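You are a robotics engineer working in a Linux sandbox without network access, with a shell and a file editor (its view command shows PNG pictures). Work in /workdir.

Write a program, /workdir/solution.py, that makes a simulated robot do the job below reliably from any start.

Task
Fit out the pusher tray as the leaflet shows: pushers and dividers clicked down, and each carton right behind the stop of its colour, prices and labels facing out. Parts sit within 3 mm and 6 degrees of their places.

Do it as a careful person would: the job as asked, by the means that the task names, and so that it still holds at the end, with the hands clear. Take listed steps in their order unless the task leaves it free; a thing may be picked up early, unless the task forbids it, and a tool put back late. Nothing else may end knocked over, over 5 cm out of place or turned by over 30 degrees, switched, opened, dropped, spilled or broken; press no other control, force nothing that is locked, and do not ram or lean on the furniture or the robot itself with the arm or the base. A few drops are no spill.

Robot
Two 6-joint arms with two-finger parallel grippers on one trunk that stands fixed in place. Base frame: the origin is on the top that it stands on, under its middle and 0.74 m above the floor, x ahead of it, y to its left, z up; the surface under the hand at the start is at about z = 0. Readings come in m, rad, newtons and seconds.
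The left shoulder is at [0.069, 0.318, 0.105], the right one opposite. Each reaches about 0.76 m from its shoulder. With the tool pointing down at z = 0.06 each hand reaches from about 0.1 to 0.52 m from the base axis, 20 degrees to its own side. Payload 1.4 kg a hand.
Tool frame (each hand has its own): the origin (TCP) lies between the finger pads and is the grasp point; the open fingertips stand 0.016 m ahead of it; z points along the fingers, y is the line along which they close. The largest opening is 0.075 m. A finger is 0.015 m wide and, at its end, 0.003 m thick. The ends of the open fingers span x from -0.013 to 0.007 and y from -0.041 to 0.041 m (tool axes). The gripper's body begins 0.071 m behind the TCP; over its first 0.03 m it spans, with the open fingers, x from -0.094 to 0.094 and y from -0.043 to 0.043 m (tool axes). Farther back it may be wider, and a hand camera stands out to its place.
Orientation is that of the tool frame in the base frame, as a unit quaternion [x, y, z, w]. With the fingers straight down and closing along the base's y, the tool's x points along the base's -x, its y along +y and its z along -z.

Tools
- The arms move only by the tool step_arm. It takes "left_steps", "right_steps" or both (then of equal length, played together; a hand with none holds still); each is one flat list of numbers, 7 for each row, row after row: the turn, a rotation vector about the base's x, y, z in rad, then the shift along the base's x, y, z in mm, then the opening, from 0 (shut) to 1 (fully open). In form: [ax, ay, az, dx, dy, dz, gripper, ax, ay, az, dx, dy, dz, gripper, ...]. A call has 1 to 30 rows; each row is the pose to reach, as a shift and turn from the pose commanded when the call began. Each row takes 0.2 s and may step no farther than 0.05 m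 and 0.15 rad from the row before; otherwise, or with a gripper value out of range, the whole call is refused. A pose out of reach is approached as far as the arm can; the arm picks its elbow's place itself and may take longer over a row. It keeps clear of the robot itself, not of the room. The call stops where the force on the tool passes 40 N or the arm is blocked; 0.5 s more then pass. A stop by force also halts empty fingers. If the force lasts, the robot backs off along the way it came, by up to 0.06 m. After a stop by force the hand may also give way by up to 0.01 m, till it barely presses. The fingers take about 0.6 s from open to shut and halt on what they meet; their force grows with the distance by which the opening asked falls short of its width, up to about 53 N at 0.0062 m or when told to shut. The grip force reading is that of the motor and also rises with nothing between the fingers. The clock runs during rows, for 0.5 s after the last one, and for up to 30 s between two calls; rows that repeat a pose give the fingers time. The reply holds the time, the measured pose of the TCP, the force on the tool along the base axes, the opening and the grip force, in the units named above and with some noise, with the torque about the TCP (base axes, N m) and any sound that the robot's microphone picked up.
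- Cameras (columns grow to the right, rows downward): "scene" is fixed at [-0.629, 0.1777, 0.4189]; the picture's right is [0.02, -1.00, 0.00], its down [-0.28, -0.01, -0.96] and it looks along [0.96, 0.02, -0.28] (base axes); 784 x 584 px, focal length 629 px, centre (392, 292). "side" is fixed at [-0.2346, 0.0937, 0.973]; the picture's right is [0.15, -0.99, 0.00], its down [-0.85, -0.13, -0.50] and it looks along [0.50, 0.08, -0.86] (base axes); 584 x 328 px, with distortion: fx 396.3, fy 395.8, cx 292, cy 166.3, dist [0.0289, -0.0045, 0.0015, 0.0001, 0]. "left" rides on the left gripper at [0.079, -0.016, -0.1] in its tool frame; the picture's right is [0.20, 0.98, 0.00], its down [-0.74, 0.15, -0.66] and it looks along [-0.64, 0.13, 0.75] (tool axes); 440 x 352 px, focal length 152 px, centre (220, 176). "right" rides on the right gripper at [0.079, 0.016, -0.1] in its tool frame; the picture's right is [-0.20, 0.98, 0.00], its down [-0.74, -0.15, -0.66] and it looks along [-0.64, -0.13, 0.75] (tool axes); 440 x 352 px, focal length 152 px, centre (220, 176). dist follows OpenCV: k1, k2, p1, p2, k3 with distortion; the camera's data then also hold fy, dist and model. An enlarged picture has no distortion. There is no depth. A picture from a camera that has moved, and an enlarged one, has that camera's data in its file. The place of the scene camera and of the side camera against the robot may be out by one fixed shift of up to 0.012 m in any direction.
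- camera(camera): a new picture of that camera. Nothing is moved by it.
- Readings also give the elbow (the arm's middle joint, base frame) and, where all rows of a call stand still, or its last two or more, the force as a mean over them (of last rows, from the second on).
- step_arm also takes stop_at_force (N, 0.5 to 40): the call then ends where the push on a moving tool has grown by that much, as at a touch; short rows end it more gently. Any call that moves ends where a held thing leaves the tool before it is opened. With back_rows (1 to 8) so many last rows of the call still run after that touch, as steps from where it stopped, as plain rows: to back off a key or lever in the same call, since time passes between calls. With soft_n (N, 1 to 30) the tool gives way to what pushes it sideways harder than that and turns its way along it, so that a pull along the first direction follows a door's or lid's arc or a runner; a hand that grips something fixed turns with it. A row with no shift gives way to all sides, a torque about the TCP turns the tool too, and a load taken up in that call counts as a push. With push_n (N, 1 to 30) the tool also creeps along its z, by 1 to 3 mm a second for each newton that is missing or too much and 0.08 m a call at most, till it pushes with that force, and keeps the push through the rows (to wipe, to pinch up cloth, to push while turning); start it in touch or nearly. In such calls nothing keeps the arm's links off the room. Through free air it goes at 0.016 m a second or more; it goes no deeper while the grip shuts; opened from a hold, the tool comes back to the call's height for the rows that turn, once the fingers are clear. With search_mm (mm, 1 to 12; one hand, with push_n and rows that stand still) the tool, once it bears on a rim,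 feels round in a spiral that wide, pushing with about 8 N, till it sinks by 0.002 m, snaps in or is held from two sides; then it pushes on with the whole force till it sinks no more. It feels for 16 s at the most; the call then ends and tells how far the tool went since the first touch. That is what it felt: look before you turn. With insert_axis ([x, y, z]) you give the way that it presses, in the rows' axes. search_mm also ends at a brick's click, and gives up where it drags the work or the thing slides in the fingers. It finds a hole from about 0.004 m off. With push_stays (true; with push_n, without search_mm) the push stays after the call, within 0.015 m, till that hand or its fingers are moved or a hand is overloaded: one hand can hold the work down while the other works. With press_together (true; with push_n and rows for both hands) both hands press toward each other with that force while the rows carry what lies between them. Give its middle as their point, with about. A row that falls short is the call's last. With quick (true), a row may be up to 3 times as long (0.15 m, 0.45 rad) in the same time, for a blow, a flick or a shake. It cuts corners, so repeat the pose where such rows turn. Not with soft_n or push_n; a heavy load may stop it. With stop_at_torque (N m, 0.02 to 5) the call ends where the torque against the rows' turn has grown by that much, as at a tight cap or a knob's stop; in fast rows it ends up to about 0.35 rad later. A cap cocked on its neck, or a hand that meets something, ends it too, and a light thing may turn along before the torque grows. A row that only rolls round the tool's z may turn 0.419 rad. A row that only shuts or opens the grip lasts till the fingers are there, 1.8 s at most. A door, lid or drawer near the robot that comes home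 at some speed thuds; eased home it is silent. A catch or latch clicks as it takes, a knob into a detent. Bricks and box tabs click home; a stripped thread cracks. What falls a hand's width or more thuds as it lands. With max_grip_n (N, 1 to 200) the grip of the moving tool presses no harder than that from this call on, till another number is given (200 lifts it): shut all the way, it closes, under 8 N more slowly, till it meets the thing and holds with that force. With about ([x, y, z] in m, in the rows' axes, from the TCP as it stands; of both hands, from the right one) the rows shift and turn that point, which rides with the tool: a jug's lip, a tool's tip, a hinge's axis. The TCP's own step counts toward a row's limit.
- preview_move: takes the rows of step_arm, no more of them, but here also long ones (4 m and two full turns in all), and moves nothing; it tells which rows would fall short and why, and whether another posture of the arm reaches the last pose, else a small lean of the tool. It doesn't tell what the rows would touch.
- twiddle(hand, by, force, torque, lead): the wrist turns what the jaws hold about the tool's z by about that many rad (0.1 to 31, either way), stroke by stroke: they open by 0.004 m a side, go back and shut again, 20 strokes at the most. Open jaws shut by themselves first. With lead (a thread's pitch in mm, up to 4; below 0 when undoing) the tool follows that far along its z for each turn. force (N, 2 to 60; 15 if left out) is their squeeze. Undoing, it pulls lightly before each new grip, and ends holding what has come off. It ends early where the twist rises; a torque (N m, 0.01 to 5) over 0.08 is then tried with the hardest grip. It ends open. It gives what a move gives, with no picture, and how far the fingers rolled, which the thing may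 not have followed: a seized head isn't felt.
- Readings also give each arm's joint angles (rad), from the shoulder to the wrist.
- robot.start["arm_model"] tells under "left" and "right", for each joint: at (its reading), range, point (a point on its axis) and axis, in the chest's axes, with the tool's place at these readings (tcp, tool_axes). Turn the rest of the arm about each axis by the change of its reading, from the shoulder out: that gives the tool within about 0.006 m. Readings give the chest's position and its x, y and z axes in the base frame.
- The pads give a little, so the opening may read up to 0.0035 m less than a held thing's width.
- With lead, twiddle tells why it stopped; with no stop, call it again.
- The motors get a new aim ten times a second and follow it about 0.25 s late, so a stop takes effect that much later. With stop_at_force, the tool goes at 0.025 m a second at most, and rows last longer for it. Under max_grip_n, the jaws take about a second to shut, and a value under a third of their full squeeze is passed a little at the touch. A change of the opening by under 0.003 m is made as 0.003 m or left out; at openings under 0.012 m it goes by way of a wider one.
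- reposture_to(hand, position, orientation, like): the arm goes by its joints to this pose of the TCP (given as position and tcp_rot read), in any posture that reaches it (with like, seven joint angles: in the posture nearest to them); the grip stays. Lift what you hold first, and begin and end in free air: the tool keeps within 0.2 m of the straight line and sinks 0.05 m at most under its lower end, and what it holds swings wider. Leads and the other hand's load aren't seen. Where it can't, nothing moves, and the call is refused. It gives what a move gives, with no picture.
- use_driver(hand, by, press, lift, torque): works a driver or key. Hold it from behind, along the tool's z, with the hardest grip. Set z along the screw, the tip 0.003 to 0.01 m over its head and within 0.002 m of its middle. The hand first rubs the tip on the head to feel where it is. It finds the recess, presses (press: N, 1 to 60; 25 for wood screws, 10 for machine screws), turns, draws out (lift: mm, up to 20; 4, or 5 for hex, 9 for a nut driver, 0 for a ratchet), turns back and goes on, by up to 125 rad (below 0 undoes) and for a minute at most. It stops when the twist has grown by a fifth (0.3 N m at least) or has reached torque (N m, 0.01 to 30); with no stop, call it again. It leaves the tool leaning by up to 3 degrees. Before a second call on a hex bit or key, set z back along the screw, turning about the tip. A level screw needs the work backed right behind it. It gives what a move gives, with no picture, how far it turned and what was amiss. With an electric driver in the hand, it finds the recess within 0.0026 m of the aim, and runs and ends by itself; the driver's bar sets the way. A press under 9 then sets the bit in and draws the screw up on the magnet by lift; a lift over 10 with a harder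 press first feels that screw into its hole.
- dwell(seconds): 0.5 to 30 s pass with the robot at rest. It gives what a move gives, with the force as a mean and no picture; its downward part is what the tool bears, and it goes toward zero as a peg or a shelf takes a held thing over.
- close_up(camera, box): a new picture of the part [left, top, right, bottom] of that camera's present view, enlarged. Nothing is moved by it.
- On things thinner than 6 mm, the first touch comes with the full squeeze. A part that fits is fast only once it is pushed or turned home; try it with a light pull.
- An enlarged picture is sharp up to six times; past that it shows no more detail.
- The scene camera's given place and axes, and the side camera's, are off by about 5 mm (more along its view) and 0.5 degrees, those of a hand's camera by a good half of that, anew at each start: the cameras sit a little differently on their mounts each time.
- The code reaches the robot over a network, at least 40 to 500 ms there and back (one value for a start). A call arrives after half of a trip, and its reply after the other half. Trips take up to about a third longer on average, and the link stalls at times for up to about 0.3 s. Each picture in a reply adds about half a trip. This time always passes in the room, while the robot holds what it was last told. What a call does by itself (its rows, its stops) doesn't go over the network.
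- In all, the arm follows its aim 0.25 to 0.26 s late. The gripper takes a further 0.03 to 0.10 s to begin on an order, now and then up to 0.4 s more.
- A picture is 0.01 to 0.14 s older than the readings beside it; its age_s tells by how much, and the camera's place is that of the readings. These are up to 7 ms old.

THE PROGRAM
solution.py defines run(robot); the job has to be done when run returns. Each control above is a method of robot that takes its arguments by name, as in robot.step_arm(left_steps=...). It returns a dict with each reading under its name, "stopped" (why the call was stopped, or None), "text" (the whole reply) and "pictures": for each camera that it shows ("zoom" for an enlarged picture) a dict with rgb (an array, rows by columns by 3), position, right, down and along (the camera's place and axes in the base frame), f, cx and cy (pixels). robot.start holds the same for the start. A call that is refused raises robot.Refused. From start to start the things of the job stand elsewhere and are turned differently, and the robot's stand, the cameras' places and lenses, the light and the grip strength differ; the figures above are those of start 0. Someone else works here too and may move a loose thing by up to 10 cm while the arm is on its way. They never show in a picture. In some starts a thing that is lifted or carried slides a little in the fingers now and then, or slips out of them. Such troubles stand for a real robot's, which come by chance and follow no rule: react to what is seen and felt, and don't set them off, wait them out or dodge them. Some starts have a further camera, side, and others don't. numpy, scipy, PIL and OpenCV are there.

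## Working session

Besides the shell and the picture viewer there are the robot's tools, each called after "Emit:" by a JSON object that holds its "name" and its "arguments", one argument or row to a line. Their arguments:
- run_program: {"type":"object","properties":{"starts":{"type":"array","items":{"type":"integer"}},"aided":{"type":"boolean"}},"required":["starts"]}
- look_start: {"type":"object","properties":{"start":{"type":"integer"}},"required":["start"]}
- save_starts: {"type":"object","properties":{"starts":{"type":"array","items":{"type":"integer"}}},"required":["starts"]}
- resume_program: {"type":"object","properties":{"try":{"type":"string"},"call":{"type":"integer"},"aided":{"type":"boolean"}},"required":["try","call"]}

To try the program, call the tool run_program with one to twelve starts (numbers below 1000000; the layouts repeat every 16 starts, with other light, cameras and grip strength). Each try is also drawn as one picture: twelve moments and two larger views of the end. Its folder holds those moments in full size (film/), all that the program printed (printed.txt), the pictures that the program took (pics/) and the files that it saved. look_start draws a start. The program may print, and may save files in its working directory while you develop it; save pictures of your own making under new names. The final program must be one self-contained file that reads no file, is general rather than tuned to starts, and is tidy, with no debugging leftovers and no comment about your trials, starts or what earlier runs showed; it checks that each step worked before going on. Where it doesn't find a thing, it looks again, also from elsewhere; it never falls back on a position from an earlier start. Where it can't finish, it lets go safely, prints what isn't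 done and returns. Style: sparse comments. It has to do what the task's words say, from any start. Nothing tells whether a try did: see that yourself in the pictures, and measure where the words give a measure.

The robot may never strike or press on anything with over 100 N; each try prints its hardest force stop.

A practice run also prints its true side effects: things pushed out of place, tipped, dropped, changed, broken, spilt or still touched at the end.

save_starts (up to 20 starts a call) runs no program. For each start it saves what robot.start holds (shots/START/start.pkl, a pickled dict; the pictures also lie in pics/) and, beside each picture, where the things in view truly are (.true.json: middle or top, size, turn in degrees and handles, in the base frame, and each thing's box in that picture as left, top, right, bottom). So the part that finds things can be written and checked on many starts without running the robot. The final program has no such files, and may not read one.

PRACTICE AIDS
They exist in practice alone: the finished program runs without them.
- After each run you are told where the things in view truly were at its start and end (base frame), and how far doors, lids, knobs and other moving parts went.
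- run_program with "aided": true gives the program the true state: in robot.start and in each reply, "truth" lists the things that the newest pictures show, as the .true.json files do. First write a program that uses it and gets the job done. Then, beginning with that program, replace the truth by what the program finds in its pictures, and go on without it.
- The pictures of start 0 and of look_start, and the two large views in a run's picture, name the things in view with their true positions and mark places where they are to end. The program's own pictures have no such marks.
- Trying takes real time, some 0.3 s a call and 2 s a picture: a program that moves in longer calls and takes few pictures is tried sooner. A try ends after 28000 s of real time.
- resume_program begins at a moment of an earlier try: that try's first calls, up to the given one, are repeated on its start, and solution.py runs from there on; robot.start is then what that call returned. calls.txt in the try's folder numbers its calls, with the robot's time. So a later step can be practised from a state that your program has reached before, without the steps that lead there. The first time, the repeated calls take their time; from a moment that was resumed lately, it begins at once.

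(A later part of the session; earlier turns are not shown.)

```bash
cd /workdir; wc -l src/*.py; cat src/00_head.py src/14_robot.py src/20_arm.py
```

```text
   106 src/00_head.py
    73 src/10_solids.py
    61 src/12_parts.py
    21 src/14_robot.py
   230 src/20_arm.py
   203 src/30_fit.py
    71 src/35_adjust.py
   137 src/40_space.py
   131 src/42_kinds.py
    67 src/45_shot.py
   135 src/47_find.py
   124 src/50_world.py
   335 src/52_survey.py
   231 src/55_plan.py
   370 src/60_hands.py
   176 src/70_job.py
  2471 total
"""Fits out the pusher tray: pushers, dividers, lane stops, then cartons."""
import heapq
import itertools
import re
from contextlib import suppress
from functools import cached_property, lru_cache

import cv2
import numpy as np
from scipy.linalg import block_diag
from scipy.sparse.csgraph import dijkstra
from scipy.spatial import ConvexHull, cKDTree
from scipy.spatial.distance import cdist
from scipy.spatial.transform import Rotation

PI = np.pi
MM = 0.001
DEG = PI / 180
UP = np.array([0.0, 0.0, 1.0])
inv = np.linalg.inv


class Trouble(Exception):
    """A step did not work out; the caller may look again and retry."""


class Stuck(Trouble):
    """No part can be moved as things are believed to stand."""


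class NoWay(Trouble):
    """No collision-free route was found; nothing has moved."""


# ---------------------------------------------------------------- frames

def rotm(w):
    return cv2.Rodrigues(np.asarray(w, float))[0]


def rotv(R):
    return Rotation.from_matrix(R).as_rotvec()


def frame(p=(0, 0, 0), R=None):
    T = np.eye(4)
    T[:3, 3] = p
    if R is not None:
        T[:3, :3] = R
    return T


def shift(x=0.0, y=0.0, z=0.0):
    return frame((x, y, z))


def turn(x=0.0, y=0.0, z=0.0):
    return frame(R=rotm((x, y, z)))


def flat(x, y, yaw, z=0.0):
    return frame((x, y, z), rotm((0, 0, yaw)))


def place(T, P):
    return np.asarray(P) @ T[:3, :3].T + T[:3, 3]


def carried(poses, P):
    return P @ poses[..., :3, :3].swapaxes(-1, -2) + poses[..., None, :3, 3]


def shifted(poses, d):
    poses = poses + np.zeros(np.shape(d)[:-1] + (1, 1))
    poses[..., :3, 3] += d
    return poses


def nudge(d):
    return frame(d[:3], rotm(d[3:]))


def offset(A, B):
    """Shift and turn that lead from A to B, in A's axes."""
    D = inv(A) @ B
    return np.r_[D[:3, 3], rotv(D[:3, :3])]


def apart(A, B):
    d = offset(A, B)
    return np.linalg.norm(d[:3]), np.linalg.norm(d[3:])


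def blend(A, B, t):
    w = rotv(B[:3, :3] @ A[:3, :3].T)
    return frame(A[:3, 3] + t * (B[:3, 3] - A[:3, 3]), rotm(t * w) @ A[:3, :3])


def yaw_of(T):
    return np.arctan2(-T[0, 1], T[1, 1])


def unit(v):
    return v / (np.linalg.norm(v, axis=-1, keepdims=True) + 1e-12)


def finger_shape(s):
    def slab(z0, x0, y0, z1, x1, y1):
        return Solid([(x, s * y, z) for z, xs, ys in ((z0, x0, y0), (z1, x1, y1)) for x in (xs, 7) for y in (0, ys)])
    return Shape([slab(16, -11, 3, -10, -30, 6), slab(-10, -30, 6, -52, -80, 23), slab(-48, -100, 24, -72, -100, 24)], 0.007)


def fingers(T, gap):
    return [(shifted(T, T[..., :3, 1] * np.expand_dims(s * gap / 2, -1)), FINGERS[s]) for s in (-1, 1)]


FINGERS = {s: finger_shape(s) for s in (-1, 1)}
PALM = Shape([box(-92, 14, -44, 44, -100, -60), box(-78, -10, -34, 34, -170, -100)], 0.016)
CAMERA = Shape([box(-16, 22, -19, 19, -24, 12), box(-95, -16, -20, 20, -34, -6)], 0.012)
LINKS = [Shape([box(-33, 33, -38, 38, -35, 200), box(-36, 36, -50, 50, 200, 300)], 0.03),
         Shape([box(-95, 35, -50, 50, -35, 55), box(-92, -28, -36, 36, 55, 278)], 0.03),
         Shape([box(-92, 35, -38, 38, -32, 108)], 0.025)]
ARM_FOOT = Shape([prism(48, 0, 70), box(-42, 42, -104, 104, 0, 6)])
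MAST = [(np.eye(4), Shape([prism(56, 0, 42), prism(46, 42, 90)])),
        (shift(z=0.09) @ turn(y=-0.37), Shape([prism(32, 0, 950)]))]


# ---------------------------------------------------------------- arms

SHOULDER, UPPER, FORE, WRIST, BEND = (0.02, 0.1052), 0.264, 0.2522, 0.074, 0.2403
TOOL = np.array([0.044, 0.0, 0.1663])
LOW = np.array([-2.57, -1.5, 0.1, -1.535, 0.1, -2.06])
HIGH = np.array([2.57, 2.0, 3.0, 1.535, 3.04, 2.06])
STICTION = np.array([0.7, 1.1, 1.3, -1.5, 1.2, 1.1]) * DEG
STIFFNESS = np.array([80, 80, 80, 10, 10, 10])
SHAKE = (1, 1, -1, -1)
OPEN = 0.075


def spin(axis, a):
    R = np.zeros(np.shape(a) + (3, 3))
    i, j = (axis + 1) % 3, (axis + 2) % 3
    R[..., axis, axis] = 1
    R[..., i, i] = R[..., j, j] = np.cos(a)
    R[..., j, i] = np.sin(a)
    R[..., i, j] = -R[..., j, i]
    return R


def forward(q):
    """Poses of the upper arm, the forearm, the wrist and the tool over the arm's foot."""
    lean = np.cumsum(q[..., 1:4], -1)
    spans = np.stack([np.sin(lean - (0, BEND, 0)), np.cos(lean - (0, BEND, 0))], -1) * [[UPPER], [FORE], [WRIST]]
    r, z = np.moveaxis(np.cumsum(np.concatenate([0 * spans[..., :1, :] + SHOULDER, spans], -2), -2), -1, 0)
    T = np.zeros(q.shape[:-1] + (4, 4, 4))
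    T[..., :3, :3, :3] = spin(2, q[..., :1]) @ spin(1, lean)
    T[..., 3, :3, :3] = T[..., 2, :3, :3] @ spin(0, q[..., 4] - PI / 2) @ spin(2, q[..., 5])
    T[..., 3] = np.stack([r * np.cos(q[..., :1]), r * np.sin(q[..., :1]), z, 1 + 0 * z], -1)
    T[..., 3, :3, 3] += T[..., 3, :3, :3] @ TOOL
    return np.moveaxis(T, -3, 0)


def backward(T, foot):
    """Joint angles for tool poses; out of reach the elbow comes out straight."""
    w = T[..., :3, 3] - TOOL[0] * T[..., :3, 0] - TOOL[2] * T[..., :3, 2] - foot
    heading = np.arctan2(w[..., 1], w[..., 0])
    c, s = np.cos(heading), np.sin(heading)
    across = [c * T[..., 1, i] - s * T[..., 0, i] for i in range(3)]
    lean = np.arctan2(c * T[..., 0, 2] + s * T[..., 1, 2], T[..., 2, 2]) % (2 * PI)
    r = np.hypot(w[..., 0], w[..., 1]) - SHOULDER[0] - WRIST * np.sin(lean)
    z = w[..., 2] - SHOULDER[1] - WRIST * np.cos(lean)
    elbow = np.arccos(((r * r + z * z - UPPER ** 2 - FORE ** 2) / (2 * UPPER * FORE)).clip(-1, 1))
    shoulder = np.arctan2(r, z) - np.arctan2(FORE * np.sin(elbow), UPPER + FORE * np.cos(elbow))
    return np.stack([heading, shoulder, elbow + BEND, lean - shoulder - elbow - BEND,
                     np.arccos(across[2].clip(-1, 1)), np.arctan2(across[0], across[1])], -1)


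def slack(q):
    """How far the joints are from their limits and from a straight elbow."""
    return np.minimum(np.minimum(q - LOW, HIGH - q).min(-1), 0.5 * (q[..., 2] - BEND - 0.3))


def camera_pose(data):
    R = np.array([data['right'], data['down'], data['along']], float).T
    return frame(data['position'], Rotation.from_matrix(R).as_matrix())


class Arm:
    """One arm. Joint angles are as the motors read them; poses are true ones, as far as the trim knows.

    The trim holds six joint offsets, four sags, the camera's offset and the foot's shift."""

    def __init__(self, robot, side):
        self.robot, self.side = robot, side
        self.foot = np.array([0.06, 0.3 if side == 'left' else -0.3, 0.0])
        self.trim, self.tables = np.zeros(19), []
        self.opening, self.squeeze, self.load, self.heard = OPEN, 200, None, set()
        self.read(robot.start)
        self.aim = self.q
        self.mount = inv(self.tool()) @ camera_pose(robot.start['pictures'][side])

    def read(self, reply):
        R = Rotation.from_quat(reply[self.side + '_tcp_rot']).as_matrix()
        self.q = backward(frame(reply[self.side + '_position'], R), self.foot)
        self.gap = reply[self.side + '_finger_gap']
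        self.force = np.array(reply[self.side + '_contact_force'])

    def error(self, q, trim):
        lean = np.sin(np.cumsum(q[..., 1:4], -1) - (0, BEND, 0)) * (0.5, 0.3, 0.12)
        weight = np.concatenate([0 * q[..., :1], np.cumsum(lean[..., ::-1], -1)[..., ::-1],
                                 -0.1 * np.cos(q[..., 4:5]), 0 * q[..., :1]], -1)
        return trim[:6] + weight * np.r_[0, trim[6:10], 0]

    def chain(self, q, trim=None):
        trim = self.trim if trim is None else trim
        return frame(self.foot + trim[16:]) @ forward(q + self.error(q, trim))

    def tool(self, q=None):
        return self.chain(self.q if q is None else q)[3]

    def camera(self, q, trim=None):
        trim = self.trim if trim is None else trim
        return self.chain(q, trim)[3] @ self.mount @ nudge(trim[10:16])

    def hand(self, T, gap):
        return fingers(T, gap) + [(T, PALM), (T @ frame(self.mount[:3, 3]), CAMERA)]

    def body(self, q, gap):
        """The arm as [(pose, shape)]: the hand's four pieces, then the links."""
        *links, T = self.chain(q)
        return self.hand(T, gap) + list(zip(links, LINKS))

    def joints(self, T):
        q = backward(T, self.foot + self.trim[16:])
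        return q - self.error(q - self.trim[:6], self.trim)

    def leaning(self, T, pivot):
        """Joint angles for tool poses, tilted outward about the pivot as far as the wrist needs."""
        for _ in range(4):
            q = self.joints(T)
            excess = np.maximum(q[..., 3] - 1.47, 0.2 * (BEND + 0.5 - q[..., 2]))
            tilt = np.zeros(T.shape) + np.eye(4)
            tilt[..., :3, :3] = spin(2, q[..., 0]) @ spin(1, -excess.clip(0, 0.12)) @ spin(2, -q[..., 0])
            T = shifted(tilt @ shifted(T, -pivot), pivot)
        return self.joints(T)

    def give(self, force, point=(0, 0, 0)):
        """How far a force on a point of the tool bends each joint."""
        P = carried(self.tool(self.q + 1e-4 * np.eye(6)), np.array([point]))[:, 0]
        return (P - place(self.tool(), point)) @ force / 1e-4 / STIFFNESS

    def send(self, path, opening=None, squeeze=None):
        """Plays joint angles as rows, one each unless that is too long."""
        self.opening = self.opening if opening is None else opening
        options = {} if squeeze in (None, self.squeeze) else {'max_grip_n': squeeze}
        self.squeeze = squeeze or self.squeeze
        path = [self.aim, *np.clip(path, LOW, HIGH)]
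        path = [q for start, end in zip(path, path[1:]) for q in self.steps(end, start, 0.047)]
        for i in range(0, len(path), 30):
            A, *poses = forward(np.array([self.aim, *path[i:i + 30]]))[3]
            rows = [np.r_[rotv(T[:3, :3] @ A[:3, :3].T), (T - A)[:3, 3] / MM, self.opening / OPEN] for T in poses]
            reply = self.robot.step_arm(**{self.side + '_steps': np.ravel(rows).tolist()}, **options)
            self.read(reply)
            self.heard.update(re.findall(r'\b(?:snap|click|pop)\b', reply['text']))
            short = reply['stopped'] or 'out of reach' in reply['text']
            self.aim = self.q - self.give(self.force) if short else path[i:i + 30][-1]
            log_reply(self, reply)  #D
            if short:
                raise Trouble(f'the {self.side} arm did not get to the end of its move')

    @property
    def snapped(self):
        return bool(self.heard - {'pop'})

    def steps(self, q, start=None, stride=0.04):
        """Joint angles from the aim to q, finely enough for rows."""
        start = self.aim if start is None else start
        T = forward(np.linspace(start, q, 9))[3]
        n = 8 * max(max(np.divide(apart(A, B), (stride, 3 * stride))) for A, B in zip(T, T[1:]))
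        return list(np.linspace(start, q, int(n) + 2)[1:])

    def move(self, waypoints, opening=None):
        path = [self.aim]
        for q in waypoints:
            path += self.steps(q, path[-1]) + [q]
        self.send(path[1:], opening)

    def relax(self):
        """Takes the strain off the joints."""
        for _ in range(3):
            self.send([*np.linspace(self.aim, self.q, 5)[1:], self.q])
            if np.linalg.norm(self.force) < 10:
                break
            self.aim = self.q - self.give(self.force)

    def part(self, opening):
        self.relax()
        self.send([self.aim] * 4, opening)

    def holds(self, grasp):
        return max(grasp.width - 6 * MM, 0.9 * MM) < self.gap < grasp.width + 6 * MM

    def miss(self, T):
        """How far the load, or else the tool, is from where a tool pose would have it. Height counts for less."""
        P = place(self.load.grip, self.load.shape.corners) if self.load else np.zeros((1, 3))
        return np.linalg.norm((place(T, P) - place(self.tool(), P)) * (1, 1, 0.4), axis=1).max()

    def settle(self, T, within=1.2 * MM, tries=3):
        """Comes to rest at a pose nearby, in free air. A dying shake frees the joints from their friction."""
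        q = self.joints(T)
        if slack(q) < -0.03:
            raise Trouble(f'the {self.side} arm is at the end of its range')
        shake = np.outer(np.linspace(1.5, 0.6, 22) * np.resize(SHAKE, 22), STICTION)
        for _ in range(tries):
            self.send([*self.steps(q, stride=0.02), *q + shake, q, q])
            self.aim = (self.aim + self.q) / 2
            if self.miss(T) < within:
                break
        log('   settle', _, offset(T, self.tool()) * U, '%.1f' % (self.miss(T) * 1e3))  #D

    def creep(self, T, lead=0.0, stride=0.0015):
        """Goes straight and slowly to a pose, shaking the joints that have to move; lead is added to their aim."""
        A, B = self.tool(self.aim), self.tool(self.joints(T) + lead)
        n = int(max(np.divide(apart(A, B), (stride, 5 * stride)))) + 4
        path = self.joints(np.array([blend(A, B, t) for t in np.linspace(0, 1, n)]))
        way = np.tanh((path[-1] - path[0]) / (0.3 * DEG))
        shake = np.outer(np.resize(SHAKE, n)[::-1], np.abs(way) * STICTION * np.sign(way @ STICTION))
        self.send([*path + shake + way * np.abs(STICTION) * (0.3, 0.3, 0.05, 0.3, 0.3, 0.3), path[-1], path[-1]])

    def creep_to(self, T, within=3 * MM):
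        """Creeps, and makes up for what the arm has lagged."""
        self.creep(T)
        for _ in range(2):
            log('   creep', (self.tool() - T)[:3, 3] * 1e3, offset(T, self.tool())[3:] / DEG, self.force)  #D
            if not within < apart(T, self.tool())[0] < 0.015:
                break
            if np.linalg.norm(self.force) < 9:
                self.settle(T, tries=1)
            else:
                self.creep(T, 0.6 * (self.aim - self.q))
        if apart(T, self.tool())[0] > 0.007:
            raise Trouble(f'something is in the way of the {self.side} hand')

    def bear(self, point, most):
        """Presses down at a point ever harder, until something snaps or the force is reached, and eases off.

        Each joint is aimed beyond its place by just what the force bends it, so that the hand stays as it is."""
        start, give = self.q, self.give(UP, place(inv(self.tool()), point))
        with suppress(Trouble):
            for push in np.arange(9, most + 9, 4.5):
                self.send([*np.linspace(self.aim, start - push * give, 4)[1:], start - push * give])
                log('   bear', push, (self.tool() - self.tool(start))[:3, 3] * 1e3, (self.q - start) / DEG, self.force, self.heard)  #D
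                if self.snapped or np.linalg.norm(self.force) > most - 3:
                    break
        self.relax()
```

```bash
cd /workdir; cat src/60_hands.py
```

```text
# ---------------------------------------------------------------- handling the parts

POKES = np.array([turn(z=yaw * DEG) @ turn(y=tilt * DEG) @ turn(z=roll * DEG) @ turn(x=PI) @ shift(0.002, 0, -0.016)
                  for yaw in range(0, 360, 30) for tilt in (0, 15, 30, 45) for roll in (0, 90, 180, 270)])


class Hands(Survey):
    """The single steps: pick up, put down, hand over and press home."""

    may_slide = True

    def look_at(self, arm, thing):
        shot = self.shoot(arm)
        shot.enlarge_on(place(thing.T, thing.shape.corners))
        return shot

    def confirm(self, thing, shot):
        """Where the shot has a resting thing, for the hand that took it."""
        fit = best_fit(shot.views(self.scene(thing))[::-1], thing.shape, nearby(thing.T, 5 * MM),
                       lambda S: belief(S, 0.006, 0.002, 0.012, 0.06), 5)
        log('   confirm', thing.name, '%.2f' % fit.score, round(fit.seen), offset(thing.T, fit.T) * U)  #D
        keep('confirm', shot, fit)  #D
        if fit.score < (0.31 if thing.kind in STOP_KINDS.values() else 0.4) - 0.05 * min(thing.doubts, 2):
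            thing.doubts += 1
            thing.leave(None)
            raise Trouble(f'the {thing.name} is not where it was')
        if self.review([shot], [t for t in self.loose(thing.T[None, :3, 3], 0.15) if t is not thing]):
            raise Trouble(f'something near the {thing.name} has moved')
        return fit

    def check_grip(self, thing, shots):
        """Fits a held thing, which may have slid between the pads. Tells by how much it has."""
        arm, before = thing.arm, thing.T
        if not arm.holds(thing.grasp):
            raise Trouble(f'the {thing.name} has slipped out')
        H, views = arm.tool(), [view for shot in shots for view in shot.views(self.scene(thing))][::-1]

        def prior(T):
            A = adjoint(inv(H) @ T)
            return T, A.T @ np.diag(np.array([0.003, 0.0015, 0.003, 0.012, 0.04, 0.012]) ** -2) @ A

        fit = Fit(views, thing.shape, before, prior(before), (3.5, 2.5, 2, 1.5, 1, 0.7))
        if fit.score < max(0.55, thing.match - 0.12):
            starts = [H @ shift(x * MM, 0, z * MM) @ turn(y=a * DEG) @ thing.grip
                      for x in (-7, 0, 7) for z in (-6, 0, 6, 12) for a in (0, -8, 8, -17, 17, -28, 28)]
            other = best_fit(views, thing.shape, starts, prior, 5)
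            fit = other if other.score > max(fit.score + 0.1, 0.5) else fit
        log('   grip', '%.2f' % fit.score, round(fit.seen), offset(inv(thing.grip), inv(fit.T) @ H) * U, 'gap %.1f' % (arm.gap * 1e3))  #D
        keep('grip', shots, fit)  #D
        thing.match = fit.score
        thing.regrip(inv(H) @ (fit.T if fit.score > 0.35 else before))
        return thing.kind.distance(before, thing.T)

    def shut(self, arm, grasp, thing):
        arm.send([arm.aim] * 4, 0.0, grasp.squeeze)
        log('   shut gap %.1f' % (arm.gap * 1e3), arm.force)  #D
        if not arm.holds(grasp):
            arm.part(grasp.opening)
            raise Trouble(f'the {arm.side} hand did not get hold of the {thing.name}')

    def close_on(self, arm, grasp, thing, T, way=UP):
        arm.settle(shifted(T, 0.03 * way), 3 * MM, 2)
        arm.creep_to(T)
        self.shut(arm, grasp, thing)

    def withdraw(self, arm, opening):
        """Lets go and rises clear."""
        arm.part(opening)
        arm.creep(shift(z=0.03) @ arm.tool(), stride=0.003)

    def on_tray(self, thing):
        return TRAY.distance(place(inv(self.tray.T) @ thing.T, thing.shape.points)).min() < 3 * MM

    def pick(self, thing, arm, grasp, skew):
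        opening = widened(grasp.opening, skew)
        T, way, _ = levelled(thing.T @ grasp.G, opening, skew)
        self.descend(arm, shifted(T, 0.03 * way + 0.04 * UP), opening)
        shot = self.look_at(arm, thing)
        fit = self.confirm(thing, shot)
        self.sightings.append(Sighting(shot, thing.spot, fit))
        X = fit.T @ grasp.G
        self.close_on(arm, grasp, thing, levelled(X, opening, skew)[0], way)
        free = thing.kind.at_rest(thing.T) and not self.on_tray(thing)
        thing.home = thing.T if free else thing.home
        raised = (arm.tool() - X)[2, 3] * (not skew)
        thing.take(arm, grasp, inv(shift(z=raised) @ X) @ fit.T)
        arm.creep(shift(z=0.022 if free else 0.05) @ arm.tool(), stride=0.002)
        self.ascend(arm)
        self.check_grip(thing, [self.look_at(arm, thing)])

    def put(self, thing, X):
        """Puts a thing down, unless it has slid so far that this has to be planned anew."""
        arm = thing.arm
        self.descend(arm, shift(z=0.05) @ X @ inv(thing.grip))
        if self.check_grip(thing, [self.look_at(arm, thing)]) > 8 * MM:
            return
        T = X @ inv(thing.grip)
        arm.settle(shift(z=0.02) @ T, 4 * MM, 1)
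        arm.creep_to(shift(z=0.004) @ T)
        arm.creep(shift(z=-0.004) @ T, 0.5 * (arm.aim - arm.q))
        opening = thing.grasp.opening
        thing.leave(Spot(thing.kind.settled(thing.T)))
        self.withdraw(arm, opening)
        self.ascend(arm)

    def hand_over(self, thing, X, taker, grasp):
        giver = thing.arm
        self.park(taker)
        self.travel(giver, giver.joints(X @ inv(thing.grip)))
        giver.settle(X @ inv(thing.grip), 4 * MM, 1)
        if self.check_grip(thing, [self.look_at(giver, thing)]) > 8 * MM:
            return
        self.travel(taker, taker.joints(thing.T @ grasp.G @ shift(z=-0.07)), grasp.opening)
        shot = self.look_at(taker, thing)
        fit = best_fit(shot.views(self.scene(thing))[::-1], thing.shape, nearby(thing.T, 6 * MM, (-6 * MM, 0, 6 * MM)),
                       lambda S: belief(S, 0.006, 0.006, 0.025, 0.025), 5)
        log('   offered', '%.2f' % fit.score, round(fit.seen), offset(thing.T, fit.T) * U)  #D
        keep('offered', shot, fit)  #D
        T = (fit.T if fit.score > 0.35 else thing.T) @ grasp.G
        try:
            taker.settle(T @ shift(z=-0.035), 2.5 * MM)
            taker.creep_to(T, 2 * MM)
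            self.shut(taker, grasp, thing)
        except Trouble:
            taker.creep(T @ shift(z=-0.07), stride=0.004)
            raise
        opening = thing.grasp.opening
        thing.take(taker, grasp, inv(grasp.G))
        giver.part(opening)
        giver.creep(giver.tool() @ shift(z=-0.07), stride=0.004)
        self.check_grip(thing, [self.look_at(taker, thing)])
        self.travel(giver, self.rest_posture(giver))

    def elbow_room(self):
        """The shift of the tray, well under 5 cm, that takes the stops' slots away from the arms' feet; or None."""
        ways = np.array([(d * np.cos(a), d * np.sin(a), 0) for d in (0, 0.022, 0.03, 0.038) for a in np.arange(24) * PI / 12])
        X = shifted(self.tray.T, ways)
        slots = carried(X, np.array([seat.at[:3, 3] for seat in STAGES[2]]))
        far = np.min([np.linalg.norm(slots - arm.foot, axis=2) for arm in self.arms], axis=(0, 2))
        clear = room([(X, TRAY)], self.scene(self.tray) + self.fixtures())
        cost = (0.132 - far).clip(0) + 0.4 * np.linalg.norm(ways, axis=1) + (0.02 - clear).clip(0) + (clear < 0.008)
        return ways[cost.argmin()] if far[0] < 0.118 and ways[cost.argmin()].any() else None

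    def slide_tray(self):
        """Draws the empty tray along by its rear rail. That is done once at the most."""
        tray, way, planner = self.tray, self.elbow_room(), Planner(self, self.tray, [])
        if way is None or planner.picks[0].min() == np.inf or len(tray.failures) > 3:
            self.may_slide = False
            return
        arm, grasp = planner.holds[planner.picks[0].argmin()]
        tray.failures.append((arm, grasp, 'pick'))
        self.descend(arm, shift(z=0.07) @ tray.T @ grasp.G, grasp.opening)
        self.close_on(arm, grasp, tray, self.tray_fit(self.look_at(arm, tray)) @ grasp.G)
        start, self.may_slide = arm.tool(), False
        for pull in np.arange(0, 20, 1.5):
            arm.creep(shift(*way) @ start, arm.give(pull * unit(way)))
            log('   slid', pull, way * 1e3, (arm.tool() - start)[:3, 3] * 1e3, offset(start, arm.tool())[3:] / DEG, arm.force)  #D
            if (way - (arm.tool() - start)[:3, 3]) @ unit(way) < 5 * MM:
                break
        arm.relax()
        self.tray_moved(arm.tool() @ inv(start) @ tray.T)
        self.withdraw(arm, grasp.opening)
        self.ascend(arm)
        self.tray_fit(self.look_at(arm, tray))

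    def seat_shot(self, arm, seat):
        shot, long = self.shoot(arm), seat.kind.shape.radius > 0.08
        for P in place(inv(shot.C) @ self.tray.T @ seat.at, [(0, -0.085, 0.01), (0, 0.085, 0.01)] if long else [(0, 0, 0.025)]):
            if shot.wide.shows(P, 10) and shot.wide.pixel(P)[1] < 0.68 * shot.wide.size[1]:
                shot.enlarge(shot.wide.pixel(P), shot.wide.size / (3 if long else 2.5))
        return shot

    def listen(self, arm, thing):
        """A snap tells that the part is home; a pop, that some part has come loose."""
        if 'pop' in arm.heard:
            for part in self.fixed():
                part.presses_due = part.seat.buttons[:1]
        if arm.snapped and thing.seat.buttons:
            thing.presses_due, thing.clicked = [], True
        arm.heard = set()

    def misfit(self, thing, shots):
        """None if the part sits right in shots that are aligned with the tray; else its fit."""
        S, middle = thing.T, frame(thing.shape.middle)
        starts = [S @ shift(0, y, z) for y, z in ((0, 0), (0.005, 0), (0.01, 0), (-0.004, 0), (0, 0.005), (0, 0.01))]
        views = [view for shot in shots for view in shot.views(self.scene(thing))][::-1]
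        seated = Fit(views, thing.shape, S, belief(S, 0.003, 0.001, 0.015, 0.03), (2.5, 2, 1.5, 1, 0.7))
        fit = best_fit(views, thing.shape, starts, lambda T: belief(T, 0.003, 0.002, 0.04, 0.04), 4) if views else seated
        fit = fit if fit.score > seated.score + 0.1 else seated
        off = offset(S @ middle, fit.T @ middle)
        log('   seated?', thing.name, '%.2f' % seated.score, '%.2f' % fit.score, round(fit.seen), off * U)  #D
        keep('seated', shots, fit)  #D
        near = np.linalg.norm(off[:3]) < thing.seat.play and np.linalg.norm(off[3:]) < 5.3 * DEG
        return None if fit.seen < 25 or near and fit.score > 0.3 else fit

    def check_seat(self, thing, shots):
        """A part counts as loose again if it doesn't sit right, also with a further look."""
        fit = self.misfit(thing, shots)
        if fit and len(shots) < 2:
            fit = self.misfit(thing, shots + self.aligned(self.inspect(place(thing.T, thing.shape.corners), 1), self.tray.T))
        if fit:
            behind = dict(zip(*STAGES[2:])).get(thing.seat)
            for carton in [t for t in self.things if t.seat and t.seat is behind]:
                carton.leave(Spot(carton.T))
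            thing.leave(Spot(fit.T) if fit.score > 0.45 else None)
            raise Trouble(f'the {thing.name} does not sit right')

    def poke(self, thing, button):
        """The arm and the pose of its shut fingers for pressing on a part."""
        pokes, options = POKES[np.abs(POKES[:, 0, 0]) > 0.98] if thing.kind is DIVIDER_KIND else POKES, []
        for arm in self.arms:
            Q = np.array([arm.joints(shift(z=z) @ thing.T @ button @ pokes) for z in (0, 0.014, 0.04)])
            cost, space = strain(arm, Q) + 0.4 * np.abs(Q[0] - arm.q).sum(1), self.space(arm, parked=True)
            options += [(cost[i], arm, button @ pokes[i]) for i in np.argsort(cost)[:60]
                        if cost[i] < np.inf and space.clearance(Q[1:, i], 0.0).min() > 0.007]
        if not options:
            raise Trouble(f'no fingertip gets to the {thing.name}')
        return min(options, key=lambda option: option[0])[1:]

    def press(self, thing):
        """Presses a part home, at the next of its buttons."""
        button, *thing.presses_due = thing.presses_due
        arm, poke = self.poke(thing, button)
        self.descend(arm, shift(z=0.045) @ thing.T @ poke, 0.0)
        shot = self.seat_shot(arm, thing.seat)
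        tray = self.tray_fit(shot)
        S, shot.correction = tray @ thing.seat.at, self.tray.T @ inv(tray)
        if not thing.clicked:
            self.check_seat(thing, [shot])
        if apart(arm.tool(), S @ poke)[0] > 0.06:
            self.descend(arm, shift(z=0.045) @ S @ poke, 0.0)
        arm.heard = set()
        arm.settle(shift(z=0.014) @ S @ poke, 2.5 * MM, 2)
        arm.creep(shift(z=-0.002) @ S @ poke)
        arm.bear((S @ button)[:3, 3], 36)
        self.listen(arm, thing)
        arm.creep(shift(z=0.03) @ S @ poke, stride=0.004)
        self.ascend(arm)


class Fitting:
    """Brings a held part into its seat by sight. A small part is watched by the other hand's camera as well."""

    PROBES = [(0, 0), (0, 0), (0.9, 0), (-0.9, 0), (0, 1.2), (0, -1.2), (0.9, -1.2), (-0.9, 1.2)]

    def __init__(self, hands, thing, seat, X):
        self.hands, self.thing, self.seat, self.arm = hands, thing, seat, thing.arm
        self.S, self.watcher = hands.tray.T @ seat.at, None
        self.flip = inv(self.S) @ X

    def posture(self, E):
        return self.seat.posture(self.arm, self.S, E, self.flip @ inv(self.thing.grip))

    def over(self, E):
        return self.arm.tool(self.posture(E))

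    def post_watcher(self):
        hands, corners = self.hands, self.thing.shape.corners
        space = hands.space(hands.other(self.arm))
        space.obstacles += self.arm.body(self.posture(np.eye(4)), OPEN)
        P = np.vstack([place(T, corners) for T in (self.S @ self.seat.entry[0], self.S @ self.seat.entry[-1])])
        q, _ = hands.outlook(space, P, np.ones(len(P)), normal=self.S[:3, 1])
        if q is not None:
            with suppress(NoWay):
                hands.travel(space.arm, q, OPEN)
                self.watcher = space.arm

    def shots(self):
        """What both cameras see, as the holding hand has the tray."""
        hands, shot = self.hands, self.hands.seat_shot(self.arm, self.seat)
        tray = hands.tray_fit(shot)
        self.S = tray @ self.seat.at
        return [shot] + hands.aligned([hands.look_at(self.watcher, self.thing)] if self.watcher else [], tray)

    def look(self):
        """Finds the seat and the part anew. Tells how far the part has slid in the fingers."""
        thing, shots = self.thing, self.shots()
        slid = self.hands.check_grip(thing, shots)
        if thing.kind.marks and thing.match > 0.5:
            flip, margin = facing(thing.kind, thing.T, shots, self.hands.scene(thing))
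            log('   facing', flip is thing.kind.flips[0], round(margin, 1))  #D
            if margin > 3 and flip is not thing.kind.flips[0]:
                thing.regrip(thing.grip @ flip)
                raise Trouble(f'the {thing.name} is the wrong way round')
        return slid

    def line_up(self, E, within):
        self.arm.settle(self.over(E), 2.5 * MM, 2)
        for _ in range(2):
            self.look()
            if self.arm.miss(self.over(E)) > within:
                self.arm.settle(self.over(E), within)
            if self.seat.push or self.arm.miss(self.over(E)) < within:
                break

    def thread(self):
        """Brings a carton's foot in between the dividers, and on to just over its place."""
        above, between, last = self.seat.entry
        for _ in range(4):
            self.line_up(above, 1.3 * MM)
            self.arm.creep(self.over(between))
            if self.look() < 3.5 * MM and apart(self.arm.tool(), self.over(between))[0] < 7 * MM:
                self.arm.creep_to(self.over(last @ shift(0, 0.001, 0.002)), 5 * MM)
                return self.line_up(last, 1.3 * MM)
            self.arm.creep(self.over(above))
        raise Trouble(f'the {self.thing.name} does not go in')

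    def snug(self):
        """Lowers a carton almost to the floor and brings its foot up against the stop."""
        arm, aim = self.arm, np.array([0, 2.5, 2]) * MM
        for k in range(4):
            arm.creep(self.over(shift(*aim)))
            if k:
                self.look()
            foot = offset(self.S, self.thing.T)[:3]
            log('   snug', aim * 1e3, offset(self.S, self.thing.T) * U, arm.force)  #D
            if k and foot[1] < 0.4 * MM:
                return
            aim += ((0, -1.8 * MM, 1.5 * MM) - foot) * (0.5, 1, 0.6)

    def insert(self):
        """Lowers the part into its slots. If it lands on a rim, it is tried again a little to the side."""
        arm, (*before, last) = self.arm, self.seat.entry
        for E in before:
            self.line_up(E, 2 * MM)
            arm.creep_to(self.over(last))
        for x, y in self.PROBES:
            probe = shift(x * MM, y * MM)
            self.line_up(probe @ last, 1.2 * MM)
            T, rim = self.over(probe), last[2, 3] - 7 * MM
            for z in [z * MM for z in (6, -1, -5) if z * MM < rim - 5 * MM]:
                arm.creep(shift(z=z) @ T)
                height = (arm.tool() - T)[2, 3]
                log('   lower', z, (arm.tool() - T)[:3, 3] * 1e3, offset(T, arm.tool())[3:] / DEG, arm.force, arm.heard)  #D
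                if height < 4.5 * MM:
                    return
                if height > rim - 2.5 * MM:
                    break
            arm.creep(self.over(last))
        arm.creep(self.over(self.seat.entry[0]))
        raise Trouble(f'the {self.thing.name} does not go in')

    def run(self):
        hands, thing, seat, arm = self.hands, self.thing, self.seat, self.arm
        hands.descend(arm, self.over(shift(z=0.025) @ seat.entry[0]))
        if not seat.buttons:
            self.post_watcher()
        self.look()
        arm.heard = set()
        if seat.push:
            self.insert()
            if not arm.snapped:
                arm.bear(arm.tool()[:3, 3], seat.push)
        else:
            self.thread()
            self.snug()
        opening = thing.grasp.parting
        thing.leave(hands.tray.spot, seat)
        thing.presses_due = seat.buttons
        hands.listen(arm, thing)
        hands.withdraw(arm, opening)
        if not seat.buttons:
            arm.move(hands.ladder(arm, arm.tool(arm.aim), arm.gap)[:3])
            shots = self.shots()
            for shot in shots:
                shot.correction = thing.T @ inv(self.S) @ shot.correction
            hands.check_seat(thing, shots)
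        hands.ascend(arm)
```

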